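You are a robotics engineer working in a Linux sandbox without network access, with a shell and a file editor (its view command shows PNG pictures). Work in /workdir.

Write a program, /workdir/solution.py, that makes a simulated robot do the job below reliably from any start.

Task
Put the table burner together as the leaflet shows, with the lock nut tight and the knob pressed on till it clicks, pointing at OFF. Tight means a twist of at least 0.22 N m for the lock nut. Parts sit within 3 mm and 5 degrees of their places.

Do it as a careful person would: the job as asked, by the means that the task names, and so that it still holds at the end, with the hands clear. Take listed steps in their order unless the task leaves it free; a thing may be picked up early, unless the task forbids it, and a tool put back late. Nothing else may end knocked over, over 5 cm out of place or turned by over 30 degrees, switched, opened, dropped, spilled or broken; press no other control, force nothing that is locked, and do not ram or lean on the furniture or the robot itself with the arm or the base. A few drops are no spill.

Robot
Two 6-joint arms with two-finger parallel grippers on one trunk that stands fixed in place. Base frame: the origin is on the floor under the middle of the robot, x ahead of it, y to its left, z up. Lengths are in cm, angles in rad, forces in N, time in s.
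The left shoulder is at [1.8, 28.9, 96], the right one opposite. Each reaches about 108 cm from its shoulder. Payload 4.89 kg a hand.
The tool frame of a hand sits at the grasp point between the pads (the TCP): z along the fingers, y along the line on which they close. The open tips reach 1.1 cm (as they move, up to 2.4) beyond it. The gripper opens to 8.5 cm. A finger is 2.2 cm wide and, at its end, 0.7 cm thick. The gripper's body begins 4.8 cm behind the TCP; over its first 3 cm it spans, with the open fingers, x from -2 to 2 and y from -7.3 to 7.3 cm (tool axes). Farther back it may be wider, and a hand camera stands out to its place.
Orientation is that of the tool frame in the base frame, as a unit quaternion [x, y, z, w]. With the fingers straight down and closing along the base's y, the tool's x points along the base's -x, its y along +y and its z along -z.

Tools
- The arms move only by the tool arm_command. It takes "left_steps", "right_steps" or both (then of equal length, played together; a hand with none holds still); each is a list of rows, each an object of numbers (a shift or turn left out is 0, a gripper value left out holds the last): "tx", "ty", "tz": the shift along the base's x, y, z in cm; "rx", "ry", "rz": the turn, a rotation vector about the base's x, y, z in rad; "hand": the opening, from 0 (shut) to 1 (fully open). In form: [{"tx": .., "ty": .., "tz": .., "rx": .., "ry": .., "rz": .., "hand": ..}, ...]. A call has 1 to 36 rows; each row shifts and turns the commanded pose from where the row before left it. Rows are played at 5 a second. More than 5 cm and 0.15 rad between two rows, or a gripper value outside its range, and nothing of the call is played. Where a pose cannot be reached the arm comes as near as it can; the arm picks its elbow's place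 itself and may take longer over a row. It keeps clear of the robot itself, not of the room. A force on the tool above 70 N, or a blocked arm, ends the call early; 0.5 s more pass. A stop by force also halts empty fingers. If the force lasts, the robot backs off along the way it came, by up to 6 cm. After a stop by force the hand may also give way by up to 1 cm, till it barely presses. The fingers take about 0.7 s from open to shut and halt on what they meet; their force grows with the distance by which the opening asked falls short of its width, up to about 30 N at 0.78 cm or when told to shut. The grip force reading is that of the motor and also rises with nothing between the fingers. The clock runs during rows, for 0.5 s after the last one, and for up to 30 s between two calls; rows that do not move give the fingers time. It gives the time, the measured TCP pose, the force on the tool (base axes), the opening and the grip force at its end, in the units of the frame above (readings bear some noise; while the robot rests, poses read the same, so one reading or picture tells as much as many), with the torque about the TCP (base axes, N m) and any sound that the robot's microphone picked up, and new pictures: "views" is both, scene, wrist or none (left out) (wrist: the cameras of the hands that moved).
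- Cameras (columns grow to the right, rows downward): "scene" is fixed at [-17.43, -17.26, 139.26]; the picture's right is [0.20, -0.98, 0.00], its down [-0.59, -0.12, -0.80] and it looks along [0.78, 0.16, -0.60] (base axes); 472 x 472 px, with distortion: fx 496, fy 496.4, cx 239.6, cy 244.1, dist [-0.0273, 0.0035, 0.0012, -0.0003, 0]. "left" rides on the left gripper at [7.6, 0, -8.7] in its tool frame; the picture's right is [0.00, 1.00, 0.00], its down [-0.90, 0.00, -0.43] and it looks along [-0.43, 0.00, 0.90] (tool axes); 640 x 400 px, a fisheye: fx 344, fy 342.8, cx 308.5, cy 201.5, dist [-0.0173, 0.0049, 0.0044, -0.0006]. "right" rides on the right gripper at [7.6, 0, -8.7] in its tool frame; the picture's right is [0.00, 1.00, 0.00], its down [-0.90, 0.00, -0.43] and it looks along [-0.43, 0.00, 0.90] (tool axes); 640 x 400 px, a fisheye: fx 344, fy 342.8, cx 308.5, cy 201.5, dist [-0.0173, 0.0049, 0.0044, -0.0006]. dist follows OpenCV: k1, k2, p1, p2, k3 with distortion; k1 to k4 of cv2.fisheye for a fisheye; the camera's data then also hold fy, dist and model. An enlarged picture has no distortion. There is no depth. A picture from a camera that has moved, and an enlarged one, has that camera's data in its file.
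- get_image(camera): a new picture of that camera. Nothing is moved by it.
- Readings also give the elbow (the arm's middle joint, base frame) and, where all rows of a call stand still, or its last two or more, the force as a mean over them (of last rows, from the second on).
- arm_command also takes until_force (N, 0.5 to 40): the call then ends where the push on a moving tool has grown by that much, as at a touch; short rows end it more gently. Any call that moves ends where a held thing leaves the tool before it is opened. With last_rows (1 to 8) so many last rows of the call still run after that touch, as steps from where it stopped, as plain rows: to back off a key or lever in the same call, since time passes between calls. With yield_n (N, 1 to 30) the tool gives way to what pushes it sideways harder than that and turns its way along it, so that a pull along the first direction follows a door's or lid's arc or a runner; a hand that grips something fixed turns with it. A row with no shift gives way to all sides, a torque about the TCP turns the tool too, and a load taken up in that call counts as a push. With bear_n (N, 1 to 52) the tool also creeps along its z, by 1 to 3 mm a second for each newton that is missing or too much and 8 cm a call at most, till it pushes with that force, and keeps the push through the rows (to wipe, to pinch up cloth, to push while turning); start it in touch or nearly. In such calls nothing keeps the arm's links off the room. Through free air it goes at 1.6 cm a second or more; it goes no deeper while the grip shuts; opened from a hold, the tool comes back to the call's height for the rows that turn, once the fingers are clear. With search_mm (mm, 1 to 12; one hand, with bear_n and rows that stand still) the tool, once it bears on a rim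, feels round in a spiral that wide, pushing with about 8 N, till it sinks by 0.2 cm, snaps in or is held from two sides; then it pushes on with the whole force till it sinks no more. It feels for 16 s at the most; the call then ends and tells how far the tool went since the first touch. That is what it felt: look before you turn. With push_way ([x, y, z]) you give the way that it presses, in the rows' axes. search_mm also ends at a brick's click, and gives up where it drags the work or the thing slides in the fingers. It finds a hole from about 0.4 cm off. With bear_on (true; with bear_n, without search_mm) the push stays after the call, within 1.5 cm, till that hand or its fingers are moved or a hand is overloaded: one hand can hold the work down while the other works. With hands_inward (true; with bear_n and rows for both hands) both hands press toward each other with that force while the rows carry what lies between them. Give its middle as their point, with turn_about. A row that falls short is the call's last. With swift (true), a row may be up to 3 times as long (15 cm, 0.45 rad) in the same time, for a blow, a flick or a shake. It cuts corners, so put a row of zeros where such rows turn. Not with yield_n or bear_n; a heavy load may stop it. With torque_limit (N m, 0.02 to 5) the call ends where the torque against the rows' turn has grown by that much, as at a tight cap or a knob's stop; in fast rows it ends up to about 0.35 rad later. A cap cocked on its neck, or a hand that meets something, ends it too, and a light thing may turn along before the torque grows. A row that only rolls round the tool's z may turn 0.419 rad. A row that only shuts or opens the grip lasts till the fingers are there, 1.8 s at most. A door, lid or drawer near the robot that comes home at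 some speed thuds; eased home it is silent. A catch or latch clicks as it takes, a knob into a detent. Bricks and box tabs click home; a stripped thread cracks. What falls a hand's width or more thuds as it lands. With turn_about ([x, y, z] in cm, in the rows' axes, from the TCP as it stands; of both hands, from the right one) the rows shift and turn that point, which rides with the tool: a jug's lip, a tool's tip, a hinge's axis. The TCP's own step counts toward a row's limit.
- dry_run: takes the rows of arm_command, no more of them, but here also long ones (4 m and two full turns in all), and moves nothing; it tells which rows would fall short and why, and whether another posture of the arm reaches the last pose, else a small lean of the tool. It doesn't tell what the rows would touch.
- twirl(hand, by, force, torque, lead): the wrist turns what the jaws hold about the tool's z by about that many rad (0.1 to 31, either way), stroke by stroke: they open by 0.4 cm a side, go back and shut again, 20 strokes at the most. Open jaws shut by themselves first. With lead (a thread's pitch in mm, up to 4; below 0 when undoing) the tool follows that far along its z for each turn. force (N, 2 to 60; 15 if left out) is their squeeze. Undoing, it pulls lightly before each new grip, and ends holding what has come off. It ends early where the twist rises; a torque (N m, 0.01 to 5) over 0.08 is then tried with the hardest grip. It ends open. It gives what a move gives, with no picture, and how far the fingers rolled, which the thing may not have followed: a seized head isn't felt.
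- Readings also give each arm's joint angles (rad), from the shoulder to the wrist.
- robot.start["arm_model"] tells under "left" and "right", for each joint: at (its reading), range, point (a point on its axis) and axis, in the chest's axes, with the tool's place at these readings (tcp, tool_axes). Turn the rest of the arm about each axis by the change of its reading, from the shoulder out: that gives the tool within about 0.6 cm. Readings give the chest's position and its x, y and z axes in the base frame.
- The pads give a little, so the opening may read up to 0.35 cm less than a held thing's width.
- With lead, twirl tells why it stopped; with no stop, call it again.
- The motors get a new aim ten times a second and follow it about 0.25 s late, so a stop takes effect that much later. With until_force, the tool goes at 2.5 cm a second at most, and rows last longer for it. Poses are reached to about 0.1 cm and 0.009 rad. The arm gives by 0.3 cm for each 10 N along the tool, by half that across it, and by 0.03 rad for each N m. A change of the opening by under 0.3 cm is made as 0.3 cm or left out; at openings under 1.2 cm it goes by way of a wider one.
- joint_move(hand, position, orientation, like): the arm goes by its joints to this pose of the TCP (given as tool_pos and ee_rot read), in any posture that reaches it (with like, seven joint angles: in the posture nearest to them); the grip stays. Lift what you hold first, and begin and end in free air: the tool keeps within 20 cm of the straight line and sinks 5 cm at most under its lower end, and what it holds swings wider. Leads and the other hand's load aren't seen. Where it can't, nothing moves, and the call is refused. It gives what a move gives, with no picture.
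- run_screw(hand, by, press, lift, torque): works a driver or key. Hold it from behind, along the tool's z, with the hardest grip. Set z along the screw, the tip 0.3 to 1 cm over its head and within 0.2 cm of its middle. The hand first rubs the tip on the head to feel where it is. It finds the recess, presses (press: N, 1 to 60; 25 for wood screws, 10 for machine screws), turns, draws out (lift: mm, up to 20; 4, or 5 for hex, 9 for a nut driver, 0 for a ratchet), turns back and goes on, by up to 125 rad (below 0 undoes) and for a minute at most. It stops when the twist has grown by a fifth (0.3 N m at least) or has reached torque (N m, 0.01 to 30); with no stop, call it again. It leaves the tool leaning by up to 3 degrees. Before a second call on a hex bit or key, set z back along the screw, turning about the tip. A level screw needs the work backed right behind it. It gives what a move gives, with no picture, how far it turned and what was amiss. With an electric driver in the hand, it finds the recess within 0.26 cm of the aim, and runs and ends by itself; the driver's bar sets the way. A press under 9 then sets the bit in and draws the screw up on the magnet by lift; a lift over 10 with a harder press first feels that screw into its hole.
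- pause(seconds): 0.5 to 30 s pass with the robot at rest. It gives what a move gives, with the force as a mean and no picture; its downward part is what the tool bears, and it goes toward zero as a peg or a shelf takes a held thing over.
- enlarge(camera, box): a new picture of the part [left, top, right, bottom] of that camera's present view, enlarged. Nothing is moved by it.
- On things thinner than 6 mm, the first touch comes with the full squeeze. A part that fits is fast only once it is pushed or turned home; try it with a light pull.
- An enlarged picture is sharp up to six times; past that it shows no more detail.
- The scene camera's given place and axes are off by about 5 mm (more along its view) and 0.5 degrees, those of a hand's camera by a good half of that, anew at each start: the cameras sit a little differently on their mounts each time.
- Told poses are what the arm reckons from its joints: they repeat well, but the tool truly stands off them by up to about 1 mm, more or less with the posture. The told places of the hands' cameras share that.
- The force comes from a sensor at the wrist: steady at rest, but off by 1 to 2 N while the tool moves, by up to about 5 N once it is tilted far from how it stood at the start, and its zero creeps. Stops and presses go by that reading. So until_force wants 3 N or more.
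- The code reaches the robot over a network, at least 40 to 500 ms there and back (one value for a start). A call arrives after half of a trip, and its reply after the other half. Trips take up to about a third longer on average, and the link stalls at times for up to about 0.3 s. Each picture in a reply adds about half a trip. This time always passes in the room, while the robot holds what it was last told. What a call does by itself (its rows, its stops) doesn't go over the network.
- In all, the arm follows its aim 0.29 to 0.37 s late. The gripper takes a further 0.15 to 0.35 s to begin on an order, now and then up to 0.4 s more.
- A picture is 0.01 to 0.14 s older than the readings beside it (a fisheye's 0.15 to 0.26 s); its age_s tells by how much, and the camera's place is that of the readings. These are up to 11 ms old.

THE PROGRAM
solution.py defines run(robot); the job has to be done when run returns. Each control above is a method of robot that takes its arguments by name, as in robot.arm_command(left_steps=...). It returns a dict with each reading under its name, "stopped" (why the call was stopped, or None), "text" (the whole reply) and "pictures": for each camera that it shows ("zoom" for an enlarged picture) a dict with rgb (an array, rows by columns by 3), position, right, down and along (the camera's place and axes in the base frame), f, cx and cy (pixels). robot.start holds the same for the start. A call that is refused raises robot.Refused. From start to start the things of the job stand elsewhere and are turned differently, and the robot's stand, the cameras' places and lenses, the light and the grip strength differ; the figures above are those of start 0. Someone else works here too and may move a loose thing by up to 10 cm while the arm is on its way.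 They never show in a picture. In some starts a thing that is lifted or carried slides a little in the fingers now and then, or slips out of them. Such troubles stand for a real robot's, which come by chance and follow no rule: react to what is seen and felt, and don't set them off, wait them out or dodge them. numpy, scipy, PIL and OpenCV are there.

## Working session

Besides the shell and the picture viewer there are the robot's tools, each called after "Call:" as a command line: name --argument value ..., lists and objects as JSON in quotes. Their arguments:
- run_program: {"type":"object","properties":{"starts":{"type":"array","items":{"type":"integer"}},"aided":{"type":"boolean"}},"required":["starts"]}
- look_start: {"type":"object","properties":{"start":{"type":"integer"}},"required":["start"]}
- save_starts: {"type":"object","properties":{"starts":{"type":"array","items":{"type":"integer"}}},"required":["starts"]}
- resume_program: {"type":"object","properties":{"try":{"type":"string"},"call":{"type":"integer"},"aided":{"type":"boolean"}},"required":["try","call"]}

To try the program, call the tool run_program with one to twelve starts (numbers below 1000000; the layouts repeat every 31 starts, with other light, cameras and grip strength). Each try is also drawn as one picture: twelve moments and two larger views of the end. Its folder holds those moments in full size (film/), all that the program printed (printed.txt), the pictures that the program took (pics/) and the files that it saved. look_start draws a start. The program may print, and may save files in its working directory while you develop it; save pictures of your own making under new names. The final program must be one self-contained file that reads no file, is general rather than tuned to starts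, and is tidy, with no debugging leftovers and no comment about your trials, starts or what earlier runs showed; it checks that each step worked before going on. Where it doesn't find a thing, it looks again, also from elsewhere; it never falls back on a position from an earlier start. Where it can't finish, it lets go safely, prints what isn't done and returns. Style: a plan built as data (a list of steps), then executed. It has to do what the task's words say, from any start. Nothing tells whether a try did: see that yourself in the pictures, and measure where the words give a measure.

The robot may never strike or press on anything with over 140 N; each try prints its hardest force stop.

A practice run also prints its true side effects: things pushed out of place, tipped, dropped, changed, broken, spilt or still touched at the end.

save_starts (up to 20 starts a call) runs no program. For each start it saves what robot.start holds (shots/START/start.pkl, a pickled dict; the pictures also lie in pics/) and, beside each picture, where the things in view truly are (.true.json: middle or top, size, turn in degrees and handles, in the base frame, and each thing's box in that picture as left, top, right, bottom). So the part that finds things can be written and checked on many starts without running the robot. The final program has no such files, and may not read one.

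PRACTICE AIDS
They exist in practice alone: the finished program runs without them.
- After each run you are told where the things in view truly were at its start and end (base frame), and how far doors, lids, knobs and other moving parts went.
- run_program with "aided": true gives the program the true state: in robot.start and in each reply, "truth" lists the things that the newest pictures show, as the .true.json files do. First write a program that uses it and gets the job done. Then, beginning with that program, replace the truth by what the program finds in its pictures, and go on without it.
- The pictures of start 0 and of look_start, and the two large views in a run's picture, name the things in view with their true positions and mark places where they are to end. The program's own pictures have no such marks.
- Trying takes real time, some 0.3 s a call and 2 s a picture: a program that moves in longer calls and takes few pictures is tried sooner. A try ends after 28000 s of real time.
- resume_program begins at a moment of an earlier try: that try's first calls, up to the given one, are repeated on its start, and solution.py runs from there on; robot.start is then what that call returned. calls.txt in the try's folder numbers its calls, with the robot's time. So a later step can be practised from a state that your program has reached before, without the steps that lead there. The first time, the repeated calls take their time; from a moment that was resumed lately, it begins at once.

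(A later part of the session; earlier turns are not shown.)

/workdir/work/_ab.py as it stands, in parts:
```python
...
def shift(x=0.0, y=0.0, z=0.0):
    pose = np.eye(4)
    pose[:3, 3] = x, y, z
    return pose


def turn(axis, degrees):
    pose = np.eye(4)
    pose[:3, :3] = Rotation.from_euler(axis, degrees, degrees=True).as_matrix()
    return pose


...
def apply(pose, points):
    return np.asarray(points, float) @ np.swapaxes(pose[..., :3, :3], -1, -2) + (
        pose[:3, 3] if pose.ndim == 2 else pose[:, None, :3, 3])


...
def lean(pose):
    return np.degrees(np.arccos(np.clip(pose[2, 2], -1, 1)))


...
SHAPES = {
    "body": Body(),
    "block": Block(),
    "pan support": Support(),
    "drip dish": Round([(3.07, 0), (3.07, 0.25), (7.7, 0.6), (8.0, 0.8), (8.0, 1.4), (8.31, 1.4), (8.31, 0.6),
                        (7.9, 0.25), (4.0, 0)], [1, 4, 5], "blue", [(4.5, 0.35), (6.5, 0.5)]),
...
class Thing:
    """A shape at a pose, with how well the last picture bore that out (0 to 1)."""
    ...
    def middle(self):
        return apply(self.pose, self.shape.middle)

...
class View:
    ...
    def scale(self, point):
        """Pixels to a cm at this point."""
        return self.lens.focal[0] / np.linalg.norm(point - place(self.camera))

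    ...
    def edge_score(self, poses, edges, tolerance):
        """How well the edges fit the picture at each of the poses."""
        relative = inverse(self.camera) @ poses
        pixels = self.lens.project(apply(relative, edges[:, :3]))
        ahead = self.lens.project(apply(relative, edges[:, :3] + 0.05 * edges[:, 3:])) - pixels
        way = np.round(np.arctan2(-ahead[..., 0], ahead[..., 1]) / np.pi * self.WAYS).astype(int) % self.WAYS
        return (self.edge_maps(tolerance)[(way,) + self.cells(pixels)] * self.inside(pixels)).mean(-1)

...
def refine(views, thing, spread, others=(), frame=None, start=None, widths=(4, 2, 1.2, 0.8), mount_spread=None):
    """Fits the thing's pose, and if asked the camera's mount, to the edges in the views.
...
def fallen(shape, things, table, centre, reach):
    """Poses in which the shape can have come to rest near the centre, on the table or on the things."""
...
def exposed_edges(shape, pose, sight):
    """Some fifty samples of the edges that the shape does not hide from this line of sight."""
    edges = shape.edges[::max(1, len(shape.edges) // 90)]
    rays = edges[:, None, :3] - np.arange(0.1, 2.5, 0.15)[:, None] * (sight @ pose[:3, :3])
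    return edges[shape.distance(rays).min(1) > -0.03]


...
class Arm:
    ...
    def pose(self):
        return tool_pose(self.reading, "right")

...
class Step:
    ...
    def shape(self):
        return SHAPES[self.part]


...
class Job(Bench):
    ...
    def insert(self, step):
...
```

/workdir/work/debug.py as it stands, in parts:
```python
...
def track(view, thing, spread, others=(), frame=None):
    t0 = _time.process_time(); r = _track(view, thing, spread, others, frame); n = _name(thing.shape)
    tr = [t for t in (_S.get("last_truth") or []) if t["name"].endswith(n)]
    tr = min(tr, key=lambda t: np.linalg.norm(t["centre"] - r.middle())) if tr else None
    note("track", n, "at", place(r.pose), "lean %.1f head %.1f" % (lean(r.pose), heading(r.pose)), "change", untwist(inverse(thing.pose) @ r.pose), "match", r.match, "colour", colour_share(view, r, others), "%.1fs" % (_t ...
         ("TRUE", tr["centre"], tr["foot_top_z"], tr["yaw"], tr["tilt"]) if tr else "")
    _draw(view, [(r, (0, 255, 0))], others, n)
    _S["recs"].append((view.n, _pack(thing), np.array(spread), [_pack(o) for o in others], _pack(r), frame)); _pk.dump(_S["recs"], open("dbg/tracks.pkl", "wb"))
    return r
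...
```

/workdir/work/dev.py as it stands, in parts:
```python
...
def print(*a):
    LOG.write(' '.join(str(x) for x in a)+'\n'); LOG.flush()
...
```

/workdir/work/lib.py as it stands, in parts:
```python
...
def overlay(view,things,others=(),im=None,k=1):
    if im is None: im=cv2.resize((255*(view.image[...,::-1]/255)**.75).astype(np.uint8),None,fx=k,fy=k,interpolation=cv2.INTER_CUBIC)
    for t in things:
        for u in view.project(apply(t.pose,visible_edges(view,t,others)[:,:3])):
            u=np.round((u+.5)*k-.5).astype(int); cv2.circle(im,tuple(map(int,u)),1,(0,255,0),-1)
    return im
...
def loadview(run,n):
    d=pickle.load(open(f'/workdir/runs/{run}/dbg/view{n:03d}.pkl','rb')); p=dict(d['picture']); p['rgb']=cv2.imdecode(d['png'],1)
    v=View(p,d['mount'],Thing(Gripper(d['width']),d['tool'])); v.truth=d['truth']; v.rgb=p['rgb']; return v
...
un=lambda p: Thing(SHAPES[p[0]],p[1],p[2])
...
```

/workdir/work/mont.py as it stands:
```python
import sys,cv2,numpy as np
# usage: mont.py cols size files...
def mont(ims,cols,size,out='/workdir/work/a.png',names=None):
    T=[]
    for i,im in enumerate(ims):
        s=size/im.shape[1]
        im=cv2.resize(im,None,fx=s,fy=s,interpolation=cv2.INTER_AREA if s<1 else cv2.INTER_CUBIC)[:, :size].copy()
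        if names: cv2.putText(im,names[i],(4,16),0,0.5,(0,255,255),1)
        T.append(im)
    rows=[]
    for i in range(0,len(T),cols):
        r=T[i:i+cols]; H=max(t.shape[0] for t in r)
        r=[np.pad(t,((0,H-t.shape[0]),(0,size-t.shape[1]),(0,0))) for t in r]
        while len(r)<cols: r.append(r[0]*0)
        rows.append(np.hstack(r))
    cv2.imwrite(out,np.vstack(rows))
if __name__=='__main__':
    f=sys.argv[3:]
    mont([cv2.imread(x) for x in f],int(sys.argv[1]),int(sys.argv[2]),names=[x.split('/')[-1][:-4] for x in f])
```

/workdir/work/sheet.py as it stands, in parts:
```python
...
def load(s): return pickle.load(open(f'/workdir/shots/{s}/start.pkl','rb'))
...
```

```bash
cd /workdir && for s in 9 20; do echo "#### $s"; awk '/DROP/{n++} n>='$( [ $s = 20 ] && echo 2 || echo 1) runs/019_start$s/log.txt | grep -v "arm_command\|twirl\|track body" | sed 's/np.float64//g' | cut -c1-300 | head -42; done
```

```text
#### 9
[96 228s] DROP at share 0.51 [54.33 -6.31 87.7 ] w 0.00
[96 228s] TROUBLE dropped for a test
[99 234s] search lock nut [([66.2, 22.0, 74.6], 0, (0.5)), ([54.3, 19.7, 74.6], 0, (0.48)), ([74.9, -19.9, 74.6], 0, (0.28)), ([40.4, -23.1, 74.6], 0, (0.14)), ([49.2, -11.4, 74.6], 0, (0.0))] 1.1s
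[100 234s] track lock nut at [67.65 22.48 74.09] lean 0.0 head 0.0 change [1.46 0.43 0.07 0.   0.   0.  ] match 0.57 colour 0.06 0.5s ('TRUE', [47.3, -10.6, 80.6], [80.0, 81.2], 5.0, 0)
[101 234s] track lock nut at [54.24 19.75 74.  ] lean 0.0 head 0.0 change [-0.02  0.06  0.    0.    0.    0.  ] match 0.45 colour 0.00 0.6s ('TRUE', [47.3, -10.6, 80.6], [80.0, 81.2], 5.0, 0)
[103 242s] change at [ 41.09 -14.32  74.  ]
[107 252s] search lock nut [([43.8, -14.4, 76.0], 117, (0.34)), ([43.4, -13.6, 76.1], 106, (0.31)), ([44.1, -13.4, 75.9], 121, (0.31)), ([43.3, -13.9, 76.1], 74, (0.27)), ([44.2, -14.1, 75.0], 62, (0.25))] 2.0s
[107 252s] fallen [([44.5, -14.4, 75.2], 114, 0.51), ([44.7, -13.8, 74.8], 115, 0.53), ([44.3, -13.3, 75.4], 114, 0.61), ([44.3, -14.0, 75.3], 66, 0.51), ([44.2, -13.9, 75.5], 64, 0.45), ([44.6, -12.9, 74.8], 62, 0.61), ([45.4, -14.0, 74.4], 78, 0.34), ([44.2, -15.3, 75.2], 53, 0.35), ([44.4, -14.8,
[107 252s] FOUND [ 44.32 -13.31  75.38] lean 114 0.61 ('TRUE', [47.3, -10.6, 80.6], 0)
[107 252s] grip 43.57 (False, 38.0, 1.4, (24.84474843145183))
[109 262s] track lock nut at [ 45.62 -12.47  75.86] lean 119.0 head 92.7 change [ 0.72  0.05 -0.85 -4.7   0.55 -0.21] match 0.44 colour 0.85 0.5s ('TRUE', [47.3, -10.6, 80.6], [80.0, 81.2], 5.0, 0)
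[109 262s] TROUBLE it is not where it was
[112 268s] search lock nut [([51.6, -9.9, 74.6], 0, (0.0)), ([40.5, -22.8, 74.6], 0, (0.0)), ([64.2, -3.0, 74.6], 0, (0.0)), ([65.7, -2.4, 74.6], 0, (0.0)), ([50.4, -10.2, 74.6], 0, (0.0))] 1.1s
[114 274s] change at [ 41.09 -14.72  74.  ]
[118 285s] search lock nut [([44.1, -14.0, 75.6], 117, (0.38)), ([43.4, -13.9, 76.0], 72, (0.31)), ([43.2, -13.8, 76.4], 113, (0.29)), ([43.7, -14.8, 75.6], 73, (0.27)), ([44.5, -14.3, 75.5], 110, (0.27))] 1.5s
[118 285s] fallen [([44.6, -13.9, 74.8], 117, 0.57), ([44.4, -13.8, 75.1], 63, 0.48), ([44.3, -14.0, 75.3], 116, 0.54), ([44.4, -14.8, 75.3], 65, 0.5), ([44.7, -14.6, 74.8], 115, 0.48), ([45.2, -14.5, 74.7], 77, 0.35), ([44.4, -14.6, 75.4], 114, 0.52), ([43.5, -13.6, 76.8], 62, 0.38), ([44.6, -15.9,
[118 285s] FOUND [ 44.35 -14.    75.35] lean 116 0.54 ('TRUE', [47.3, -10.6, 80.6], 0)
[118 285s] grip 41.06 (False, 34.5, 1.4, (8.125126618143469))
[120 292s] track lock nut at [ 45.88 -14.06  75.9 ] lean 115.4 head 87.2 change [-0.1   0.21 -1.02  0.77  0.07 -0.52] match 0.52 colour 0.60 0.6s ('TRUE', [47.3, -10.6, 80.6], [80.0, 81.2], 5.0, 0)
[120 292s] TROUBLE it is not where it was
[123 299s] search lock nut [([40.0, -22.1, 74.6], 0, (0.49)), ([51.6, -9.9, 74.6], 0, (0.0)), ([64.2, -2.7, 74.6], 0, (0.0)), ([65.4, -2.1, 74.6], 0, (0.0)), ([53.1, 6.0, 74.6], 0, (0.0))] 1.1s
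[125 304s] change at [ 41.09 -14.72  74.  ]
[129 314s] search lock nut [([44.5, -15.5, 75.2], 58, (0.39)), ([43.9, -13.8, 75.8], 63, (0.36)), ([43.8, -13.6, 76.1], 118, (0.34)), ([43.7, -14.3, 76.4], 116, (0.31)), ([43.7, -13.5, 75.8], 108, (0.31))] 2.4s
[129 314s] fallen [([44.3, -15.6, 75.9], 57, 0.6), ([44.8, -13.5, 74.6], 56, 0.49), ([44.8, -13.5, 74.5], 120, 0.5), ([44.1, -14.3, 75.8], 114, 0.44), ([44.4, -13.7, 75.4], 114, 0.45), ([44.3, -14.9, 75.5], 115, 0.45), ([44.5, -14.4, 75.2], 115, 0.47), ([44.1, -16.1, 75.8], 125, 0.28), ([44.4, -13.9
[129 314s] FOUND [ 44.31 -15.56  75.92] lean 57 0.60 ('TRUE', [47.3, -10.6, 80.6], 0)
[129 314s] grip 40.52 (False, 34.5, 1.4, (16.66114971446581))
[131 323s] track lock nut at [ 44.28 -15.39  75.62] lean 54.9 head 96.7 change [ 0.14 -0.25  0.42 -1.72  0.56 -0.52] match 0.48 colour 0.50 0.5s ('TRUE', [47.3, -10.6, 80.6], [80.0, 81.2], 5.0, 0)
[131 323s] TROUBLE it is not where it was
[134 330s] search lock nut [([51.3, -9.6, 74.6], 0, (0.0)), ([40.5, -22.8, 74.6], 0, (0.0)), ([52.5, -9.6, 74.6], 0, (0.0)), ([64.2, -2.1, 74.6], 0, (0.0)), ([53.1, 6.3, 74.6], 0, (0.0))] 1.1s
[136 335s] change at [ 41.09 -14.72  74.  ]
[140 345s] search lock nut [([43.4, -13.9, 76.1], 72, (0.35)), ([44.0, -13.8, 75.7], 116, (0.34)), ([44.2, -12.7, 75.4], 118, (0.33)), ([43.6, -14.4, 76.0], 69, (0.3)), ([43.8, -14.8, 75.6], 96, (0.28))] 1.7s
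[140 345s] fallen [([44.3, -14.1, 75.4], 66, 0.49), ([44.9, -14.0, 74.3], 117, 0.53), ([45.0, -12.7, 74.0], 117, 0.62), ([44.1, -14.5, 75.8], 64, 0.65), ([44.8, -14.8, 74.7], 116, 0.48), ([44.3, -14.0, 75.7], 115, 0.43), ([44.6, -14.8, 75.1], 116, 0.48), ([44.6, -14.4, 74.8], 62, 0.47), ([44.2, -15.
[140 345s] FOUND [ 44.12 -14.46  75.76] lean 64 0.65 ('TRUE', [47.3, -10.6, 80.6], 0)
[140 345s] grip 39.48 (False, 34.5, 1.4, (8.356792843808563))
[142 352s] track lock nut at [ 44.41 -14.02  75.64] lean 61.2 head 87.0 change [ 0.47 -0.14  0.84 -2.67  0.42 -2.16] match 0.51 colour 0.86 0.6s ('TRUE', [47.3, -10.6, 80.6], [80.0, 81.2], 5.0, 0)
[142 352s] TROUBLE it is not where it was
[145 359s] search lock nut [([51.3, -9.9, 74.6], 0, (0.0)), ([40.5, -22.8, 74.6], 0, (0.0)), ([52.5, -9.9, 74.6], 0, (0.0)), ([64.2, -2.4, 74.6], 0, (0.0)), ([65.4, -2.1, 74.6], 0, (0.0))] 1.1s
[147 364s] change at [ 41.09 -14.72  74.  ]
[151 375s] search lock nut [([44.0, -12.7, 75.8], 119, (0.34)), ([43.3, -14.0, 76.2], 100, (0.29)), ([43.3, -14.7, 76.3], 95, (0.29)), ([43.3, -13.8, 76.3], 71, (0.29)), ([44.0, -13.6, 75.7], 116, (0.28))] 1.9s
[151 375s] fallen [([44.5, -12.6, 75.0], 117, 0.55), ([44.5, -14.2, 75.2], 115, 0.47), ([44.3, -14.8, 75.6], 114, 0.43), ([44.2, -13.9, 75.5], 64, 0.62), ([44.5, -13.7, 75.1], 115, 0.47), ([44.1, -15.3, 75.4], 58, 0.33), ([44.5, -13.7, 75.1], 61, 0.55), ([44.5, -14.6, 75.1], 62, 0.44), ([43.7, -12.4
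[151 375s] FOUND [ 44.24 -13.86  75.51] lean 64 0.62 ('TRUE', [47.3, -10.6, 80.6], 0)
[151 375s] grip 43.34 (False, 36.5, 1.4, (10.085104205408662))
#### 20
[79 152s] DROP at share 0.35 [44.23 -4.03 87.92] w 0.00
[79 152s] TROUBLE dropped for a test
[82 157s] search burner base [([36.8, -10.8, 75.1], 0, (0.73)), ([36.5, -10.6, 74.8], 0, (0.69)), ([36.6, -10.6, 74.8], 0, (0.68)), ([36.6, -10.6, 74.8], 0, (0.67)), ([55.0, 19.0, 75.0], 0, (0.47))] 1.6s
[83 157s] track burner base at [56.09 19.04 74.09] lean 0.0 head 0.0 change [1.08 0.06 0.07 0.   0.   0.  ] match 0.31 colour 1.00 0.8s ('TRUE', [36.6, -10.7, 75.8], [73.7, 77.8], -25.0, 9)
[85 163s] change at [100.96  41.54  74.01]
[89 172s] search burner base [] 1.1s
[89 172s] fallen []
[89 172s] search burner base [] 0.9s
[89 172s] fallen []
[89 172s] change at [87.36 26.34 74.01]
[93 182s] search burner base [([83.5, 22.8, 77.7], 99, (0.36)), ([83.0, 22.2, 79.4], 93, (0.35)), ([83.3, 22.5, 81.0], 93, (0.34)), ([84.0, 25.5, 79.7], 90, (0.31)), ([83.3, 23.2, 79.1], 101, (0.3))] 1.8s
[93 182s] fallen [([83.7, 22.9, 77.7], 98, 0.42), ([83.2, 22.1, 79.0], 96, 0.4), ([82.9, 22.2, 81.0], 93, 0.38), ([84.3, 25.2, 79.3], 94, 0.33), ([83.0, 22.7, 78.6], 100, 0.41), ([80.9, 21.0, 79.6], 89, 0.35), ([84.5, 24.2, 76.9], 91, 0.42), ([82.0, 21.5, 79.7], 84, 0.37), ([83.6, 22.9, 79.5], 102, 
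[93 182s] search burner base [([83.1, 22.9, 79.2], 97, (0.42)), ([81.9, 22.6, 78.6], 101, (0.33)), ([83.5, 24.4, 78.0], 102, (0.29)), ([85.0, 24.2, 79.5], 85, (0.26)), ([83.8, 23.3, 77.5], 97, (0.24))] 2.0s
[93 182s] fallen [([84.0, 24.1, 78.3], 98, 0.46), ([81.3, 22.0, 78.0], 98, 0.46), ([83.8, 25.1, 78.0], 106, 0.49), ([84.3, 23.9, 79.7], 87, 0.29), ([84.5, 24.0, 76.9], 102, 0.42), ([83.9, 23.4, 78.1], 103, 0.42), ([83.4, 24.9, 78.1], 91, 0.4), ([81.1, 22.3, 79.0], 92, 0.39), ([82.7, 22.3, 78.5], 98,
[93 182s] change at [ 38.96 -11.26  74.01]
[97 196s] search burner base [([41.7, -10.6, 79.0], 55, (0.66)), ([41.9, -9.6, 80.9], 116, (0.32)), ([41.7, -9.3, 79.0], 55, (0.28)), ([41.9, -9.5, 81.8], 55, (0.24)), ([42.4, -9.9, 79.4], 46, (0.23))] 2.7s
[97 196s] fallen [([44.6, -9.1, 74.5], 59, 0.51), ([43.0, -9.9, 80.7], 125, 0.6), ([44.7, -7.9, 74.4], 58, 0.53), ([40.5, -8.7, 84.8], 46, 0.32), ([44.1, -8.3, 75.6], 56, 0.49), ([45.5, -8.4, 75.7], 121, 0.37), ([45.0, -9.7, 76.5], 37, 0.31), ([41.4, -11.6, 79.9], 71, 0.3), ([41.4, -10.0, 82.4], 70,
[97 196s] search burner base [([41.9, -11.5, 79.6], 61, (0.45)), ([42.1, -9.6, 79.1], 62, (0.43)), ([41.8, -10.4, 79.7], 62, (0.37)), ([43.8, -11.5, 80.0], 61, (0.28)), ([42.9, -13.5, 81.6], 61, (0.26))] 2.6s
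[97 196s] fallen [([39.8, -12.4, 83.6], 61, 0.57), ([40.4, -8.7, 82.6], 63, 0.42), ([39.9, -9.8, 83.3], 62, 0.43), ([44.8, -11.6, 78.0], 61, 0.52), ([41.9, -13.6, 82.3], 66, 0.4), ([44.0, -12.4, 79.9], 120, 0.46), ([43.3, -9.2, 81.8], 57, 0.36), ([44.4, -11.4, 78.6], 61, 0.48), ([41.4, -12.6, 82.1],
[97 196s] change at [94.56 29.94 74.01]
[101 212s] search burner base [([90.6, 27.1, 73.3], 7, (0.26)), ([88.6, 29.8, 80.1], 98, (0.23)), ([93.5, 29.9, 72.7], 6, (0.23)), ([89.7, 28.0, 79.5], 87, (0.22)), ([90.9, 28.8, 73.7], 8, (0.22))] 1.8s
[101 212s] fallen [([91.7, 27.5, 71.6], 2, 0.23), ([90.0, 30.6, 79.7], 104, 0.26), ([93.3, 29.4, 73.4], 13, 0.21), ([88.8, 28.1, 81.0], 86, 0.25), ([91.5, 28.3, 74.7], 14, 0.18), ([87.6, 26.8, 80.6], 105, 0.36), ([90.6, 29.5, 81.3], 92, 0.25), ([88.7, 29.3, 79.1], 93, 0.36), ([87.4, 27.8, 80.3], 101
[101 212s] search burner base [([88.1, 28.7, 79.5], 77, (0.37)), ([88.7, 30.7, 79.8], 75, (0.33)), ([88.5, 30.8, 80.1], 103, (0.3)), ([89.3, 31.9, 79.4], 103, (0.27)), ([89.4, 28.7, 78.1], 94, (0.2))] 1.9s
[101 212s] fallen [([87.3, 27.7, 80.3], 76, 0.55), ([88.2, 29.7, 80.9], 76, 0.24), ([88.3, 30.9, 79.6], 97, 0.25), ([89.2, 32.0, 78.9], 95, 0.22), ([89.5, 29.3, 78.5], 104, 0.31), ([90.1, 31.2, 79.2], 76, 0.4), ([90.8, 33.4, 81.5], 87, 0.35), ([88.2, 29.3, 80.0], 76, 0.53), ([88.6, 29.2, 79.2], 93, 
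[101 212s] FOUND [88.18 29.32 79.96] lean 76 0.53 ('TRUE', [36.6, -10.7, 75.8], 9)
[101 212s] grip inf None
[101 212s] TROUBLE it lies where the hand can't take it
[104 223s] search burner base [([74.1, 20.8, 75.0], 0, (0.48)), ([76.4, -9.3, 75.1], 0, (0.42)), ([76.4, -9.3, 75.3], 0, (0.41)), ([59.5, 22.2, 75.0], 0, (0.4)), ([70.1, 20.3, 75.0], 0, (0.4))] 1.8s
[105 223s] track burner base at [74.25 20.76 73.91] lean 0.0 head 0.0 change [ 0.11 -0.   -0.07  0.    0.    0.  ] match 0.30 colour 0.67 0.7s ('TRUE', [36.6, -10.7, 75.8], [73.7, 77.8], -25.0, 9)
[106 223s] track burner base at [59.81 22.81 74.03] lean 0.0 head 0.0 change [0.27 0.56 0.05 0.   0.   0.  ] match 0.29 colour 0.94 0.7s ('TRUE', [36.6, -10.7, 75.8], [73.7, 77.8], -25.0, 9)
[108 230s] change at [ 38.56 -10.86  74.01]
[112 239s] search burner base [([42.7, -10.1, 81.6], 46, (0.32)), ([41.7, -9.4, 81.0], 117, (0.31)), ([42.0, -9.8, 79.2], 49, (0.27)), ([40.9, -9.2, 80.9], 123, (0.27)), ([42.6, -8.5, 79.5], 116, (0.25))] 2.3s
[112 239s] fallen [([40.8, -9.0, 83.9], 49, 0.38), ([40.6, -9.9, 83.6], 124, 0.43), ([42.1, -8.2, 78.4], 54, 0.49), ([41.7, -9.9, 79.6], 123, 0.33), ([41.1, -9.7, 82.0], 119, 0.38), ([44.0, -9.3, 75.8], 55, 0.49), ([46.7, -11.9, 75.2], 121, 0.52), ([44.3, -8.0, 75.2], 55, 0.51), ([41.2, -11.9, 83.4]
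[112 239s] search burner base [([41.3, -10.5, 80.5], 60, (0.46)), ([42.2, -7.5, 79.4], 60, (0.45)), ([41.7, -10.0, 80.3], 58, (0.4)), ([41.8, -9.4, 80.5], 56, (0.36)), ([42.8, -13.2, 81.7], 60, (0.28))] 2.3s
[112 239s] fallen [([40.0, -9.3, 83.2], 61, 0.52), ([40.0, -8.1, 83.1], 61, 0.58), ([39.9, -9.1, 83.3], 60, 0.51), ([39.8, -9.3, 83.5], 61, 0.5), ([42.0, -13.7, 82.5], 63, 0.41), ([44.6, -11.4, 78.5], 61, 0.49), ([41.4, -9.2, 82.4], 106, 0.3), ([41.9, -13.7, 82.5], 64, 0.38), ([40.3, -12.5, 83.9], 1
[112 239s] change at [44.96 -6.06 74.01]
[116 254s] search burner base [([41.6, -8.5, 80.6], 94, (0.29)), ([41.1, -8.9, 79.5], 88, (0.28)), ([41.7, -8.8, 80.9], 115, (0.22)), ([43.8, -6.3, 80.5], 65, (0.22)), ([43.6, -7.4, 78.1], 108, (0.22))] 2.4s
[116 254s] fallen [([41.7, -9.0, 81.3], 95, 0.23), ([42.1, -9.2, 78.8], 95, 0.2), ([42.3, -8.0, 80.5], 114, 0.22), ([43.3, -5.1, 81.6], 64, 0.36), ([44.6, -7.7, 76.2], 110, 0.27), ([42.7, -7.0, 81.1], 73, 0.66), ([42.8, -9.6, 81.3], 70, 0.33), ([44.0, -7.8, 81.5], 57, 0.34), ([42.5, -5.2, 81.6], 73,
[116 254s] FOUND [42.71 -7.   81.05] lean 73 0.66 ('TRUE', [36.6, -10.7, 75.8], 9)
[116 254s] grip 19.68 (False, 15.9, 1.4, (37.065658234911766))
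[118 264s] track burner base at [42.34 -7.53 80.84] lean 70.6 head 90.9 change [-0.52 -0.08  0.58 -2.49  0.66 -1.96] match 0.14 colour 0.94 0.6s ('TRUE', [36.6, -10.7, 75.8], [73.7, 77.8], -25.0, 9)
[118 264s] TROUBLE it is not where it was
```

```bash
cd /workdir && cat work/lib.py work/t_v.py; ls runs/019_start*/dbg/lost*; ls work
```

```text
import pickle,json,glob,time
src=''.join(open(f).read() for f in sorted(glob.glob('/workdir/src/[a-z]_*.py')))
exec(compile(src,'/workdir/work/_ab.py','exec')); open('/workdir/work/_ab.py','w').write(src)
from mont import mont
np.set_printoptions(precision=2,suppress=True,linewidth=170)
def toolpose(p,q):
    T=np.eye(4); T[:3,:3]=Rotation.from_quat(q).as_matrix(); T[:3,3]=p; return T
def overlay(view,things,others=(),im=None,k=1):
    if im is None: im=cv2.resize((255*(view.image[...,::-1]/255)**.75).astype(np.uint8),None,fx=k,fy=k,interpolation=cv2.INTER_CUBIC)
    for t in things:
        for u in view.project(apply(t.pose,visible_edges(view,t,others)[:,:3])):
            u=np.round((u+.5)*k-.5).astype(int); cv2.circle(im,tuple(map(int,u)),1,(0,255,0),-1)
    return im
def truth(s):
    T={}
    for c in ['scene','left','right']:
        for x in json.load(open(f'/workdir/shots/{s}/pics/000_{c}.true.json'))['things']:
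            if x['name']=='pan support': T.setdefault('sup',{})[round(x['centre'][1])]=x
            else: T[x['name']]=x
    return T
def loadview(run,n):
    d=pickle.load(open(f'/workdir/runs/{run}/dbg/view{n:03d}.pkl','rb')); p=dict(d['picture']); p['rgb']=cv2.imdecode(d['png'],1)
    v=View(p,d['mount'],Thing(Gripper(d['width']),d['tool'])); v.truth=d['truth']; v.rgb=p['rgb']; return v
def note(*a): print(*a)
un=lambda p: Thing(SHAPES[p[0]],p[1],p[2])
def nm(shape): return next(k for k,v in SHAPES.items() if v is shape)
import sys; sys.path.insert(0,'/workdir/work')
from lib import *
ims=[];names=[]
for a in sys.argv[2:]:
    run,ns=a.split(':')
    for n in ns.split(','):
        v=loadview(run,int(n)); ims.append(v.rgb[...,::-1]); names.append(run+':'+n)
mont(ims,int(sys.argv[1]),640,names=names)
runs/019_start1/dbg/lost051.pkl
runs/019_start1/dbg/lost161.pkl
runs/019_start20/dbg/lost083.pkl
runs/019_start20/dbg/lost106.pkl
runs/019_start20/dbg/lost123.pkl
runs/019_start20/dbg/lost136.pkl
runs/019_start20/dbg/lost158.pkl
runs/019_start20/dbg/lost168.pkl
runs/019_start20/dbg/lost185.pkl
runs/019_start20/dbg/lost208.pkl
runs/019_start5/dbg/lost058.pkl
runs/019_start5/dbg/lost067.pkl
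runs/019_start5/dbg/lost076.pkl
runs/019_start5/dbg/lost085.pkl
runs/019_start5/dbg/lost094.pkl
runs/019_start5/dbg/lost103.pkl
runs/019_start5/dbg/lost112.pkl
runs/019_start5/dbg/lost121.pkl
runs/019_start9/dbg/lost101.pkl
runs/019_start9/dbg/lost112.pkl
runs/019_start9/dbg/lost123.pkl
runs/019_start9/dbg/lost134.pkl
runs/019_start9/dbg/lost145.pkl
runs/019_start9/dbg/lost157.pkl
runs/019_start9/dbg/lost168.pkl
runs/019_start9/dbg/lost179.pkl
runs/019_start9/dbg/lost190.pkl
_ab.py
a.png
b.png
build.sh
debug.py
dev.py
e1.py
e2.py
e3.py
e4.py
ed.py
lib.py
m1.py
m2.py
m3.py
m4.py
m5.py
m6.py
mont.py
o0.txt
o1.txt
sheet.py
sheet0.png
sheet1.png
sheet2.png
stat.py
sum.py
t1.py
t2.py
t3.py
t4.py
t_knob.py
t_off.py
t_stand.py
t_sup.py
t_sup2.py
t_sup3.py
t_v.py
vis0.py
```

```bash
cd /workdir && python3 work/t_v.py 3 019_start1:163,165,167 019_start9:103,105,107 019_start20:85,95,97 && python3 - <<'E'
import pickle
for r,n in [('019_start20',83),('019_start9',101),('019_start1',161)]:
    d=pickle.load(open(f'/workdir/runs/{r}/dbg/lost{n:03d}.pkl','rb')); print(r,d['n'],d['earlier'],d['part'])
E
```

```text
019_start20 83 70 burner base
019_start9 101 87 lock nut
019_start1 161 141 small flame crown
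```

View /workdir/work/a.png

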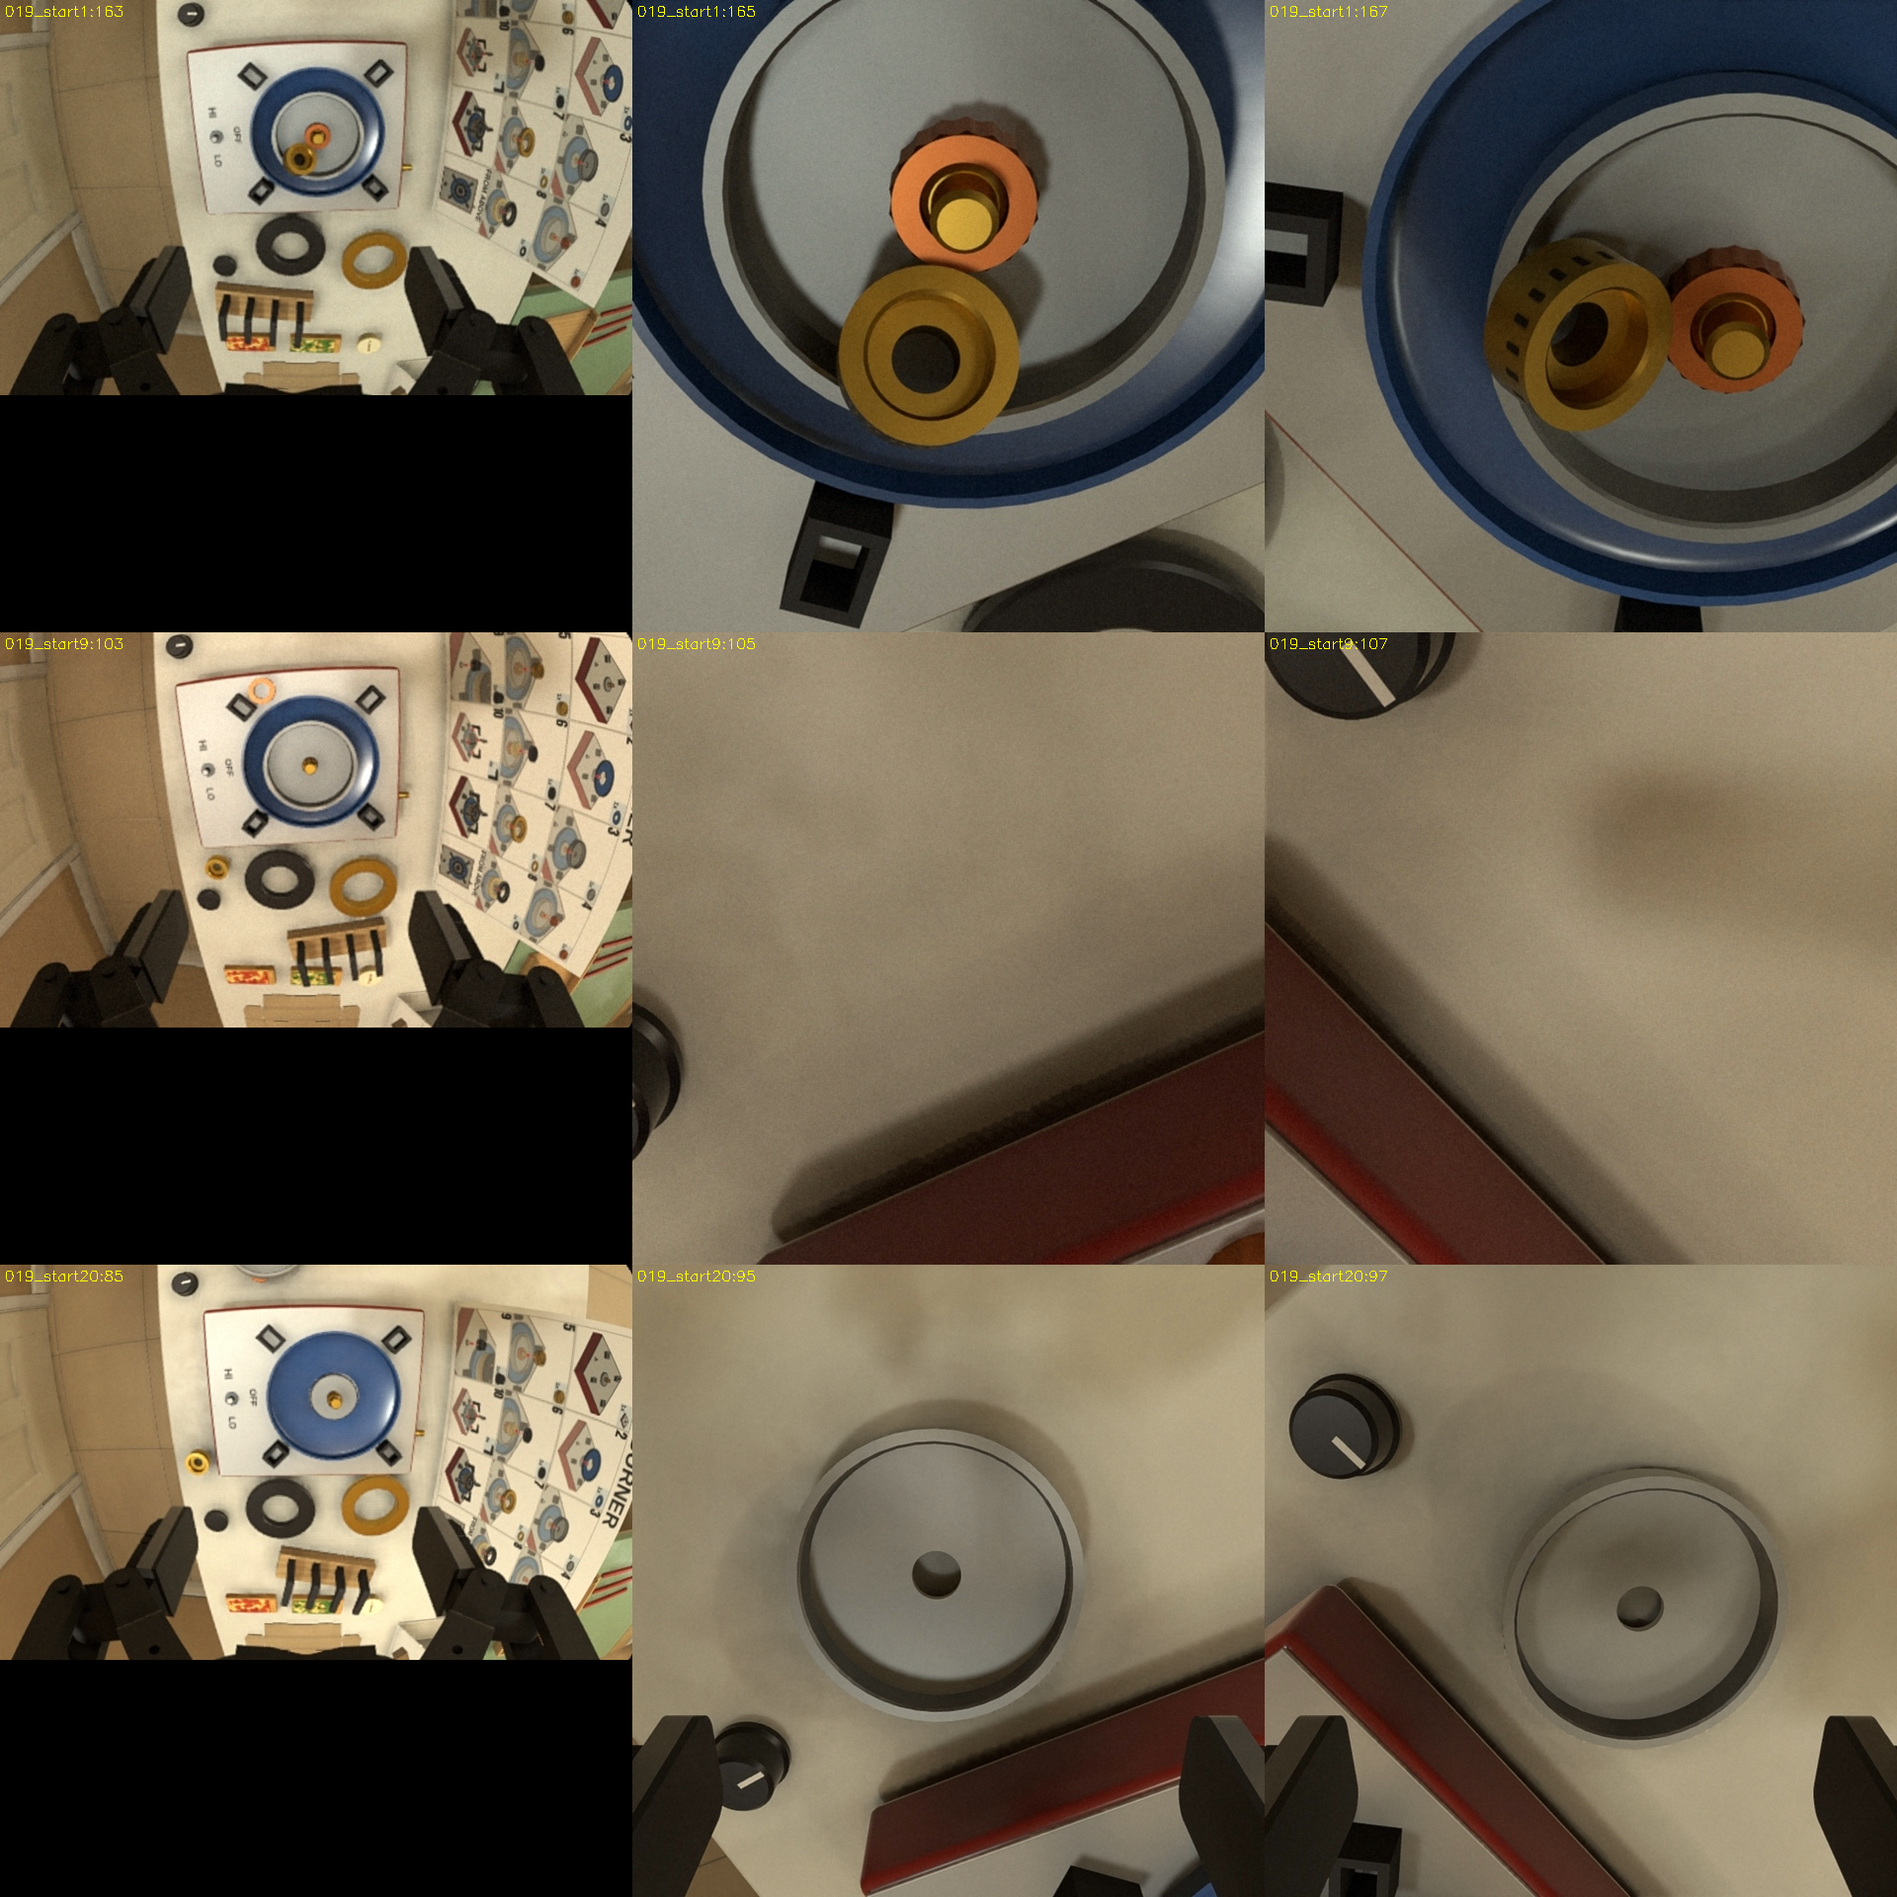

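```bash
cd /workdir && cat > work/t_f1.py <<'E'
import sys; sys.path.insert(0,'/workdir/work')
from lib import *
cases=[('019_start1',161,(165,167),(59.29,-5.75,81.3)),('019_start1',51,(55,57),(40.09,-2.15,74)),('019_start5',58,(62,64),(51.24,-3.8,80)),('019_start20',83,(95,97),(38.96,-11.26,74))]
ims=[]
for run,n,vs,centre in cases:
    d=pickle.load(open(f'/workdir/runs/{run}/dbg/lost{n:03d}.pkl','rb')); things=[un(t) for t in d['things']]; shape=SHAPES[d['part']]
    views=[loadview(run,k) for k in vs]; tr=[t for t in views[0].truth if t['name']==d['part']][0]
    print(run,d['part'],tr['centre'],tr['tilt'],tr.get('size'),tr['foot_top_z'])
    best=None
    spread=(0.6,0.6,0.6,8,8,0)
    for a in range(0,360,30):
      for dz in (0,-0.5):
        P=shift(*tr['centre'])@shift(z=dz)@turn('z',a)@turn('x',tr['tilt'])@shift(*-shape.middle)
        t=refine(views,Thing(shape,P),spread,things,widths=(12,7,4,2,1))[0]
        if best is None or t.match>best.match: best=t
    print(' best',best.middle(),lean(best.pose),best.pose[:3,2],best.match)
    ims+=[overlay(v,[best],things) for v in views]
    reach=3+shape.radius/2
    t0=time.time(); P=[];S=[]
    for poses in fallen(shape,things,d['table'],np.array(centre),reach):
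        P.append(poses); S.append([v.edge_score(poses,exposed_edges(shape,poses[0],v.camera[:3,2]),v.scale(np.array(centre))*0.24) for v in views])
    P=np.vstack(P); S=np.hstack(S); print(' n',len(P),time.time()-t0)
    dist=np.linalg.norm(apply(P,[shape.middle])[:,0]-best.middle(),axis=1); ang=np.degrees(np.arccos(np.clip(P[:,:3,2]@best.pose[:3,2],-1,1)))
    near=np.flatnonzero((dist<0.6)&(ang<12)); J=S.mean(0); rank=(-J).argsort().argsort()
    print(' near',len(near),'best joint rank',rank[near].min() if len(near) else None,J[near].max() if len(near) else None,J.max(), 'closest',np.min(dist+ang/20))
    for i in (-J).argsort()[:5]: print('   ',J[i].round(2),dist[i].round(2),ang[i].round())
mont(ims,4,480)
E
python3 work/t_f1.py
```

```text
019_start1 small flame crown [59.2, -6.4, 83.0] 35 [3.8, 3.8, 2.0] [80.8, 85.3]
 best [59.18 -6.36 83.07] 35.502952909372425 [-0.45  0.36  0.81] 0.8859185403342967
 n 81196 3.7740650177001953
 near 19 best joint rank 0 0.91204417 0.91204417 closest 0.48951369740069395
    0.91 0.23 7.0
    0.91 0.24 5.0
    0.91 0.24 15.0
    0.91 0.24 7.0
    0.91 0.26 13.0
019_start1 drip dish [39.4, -2.3, 78.0] 25 [16.6, 16.6, 1.4] [73.5, 82.6]
 best [39.44 -2.21 77.83] 24.20774616801068 [-0.41 -0.03  0.91] 0.6604722388493287
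 n 73521 3.5118768215179443
 near 7 best joint rank 0 0.81178385 0.81178385 closest 0.8202308550351245
    0.81 0.53 7.0
    0.79 0.75 7.0
    0.78 0.53 6.0
    0.78 0.57 12.0
    0.77 0.62 6.0
019_start5 drip dish [51.1, -3.9, 83.0] 13 [16.6, 16.6, 1.4] [80.1, 85.9]
 best [51.22 -3.99 82.36] 12.929941176730361 [-0.21  0.07  0.97] 0.5359974709745535
 n 82710 3.675715446472168
 near 0 best joint rank None None 0.8813739 closest 0.8289890180529003
    0.88 0.68 4.0
    0.87 0.68 3.0
    0.87 0.72 5.0
    0.84 0.3 176.0
    0.83 0.38 176.0
019_start20 burner base [36.6, -10.7, 75.8] 9 [10.8, 10.8, 2.0] [73.7, 77.8]
 best [ 36.56 -10.73  75.79] 8.85568669516664 [-0.15  0.03  0.99] 0.8281813839158547
 n 100760 2.6471402645111084
 near 115 best joint rank 0 0.8086674 0.8086674 closest 0.2274136350189705
    0.81 0.16 2.0
    0.81 0.16 3.0
    0.8 0.16 1.0
    0.79 0.16 3.0
    0.79 0.16 5.0
```

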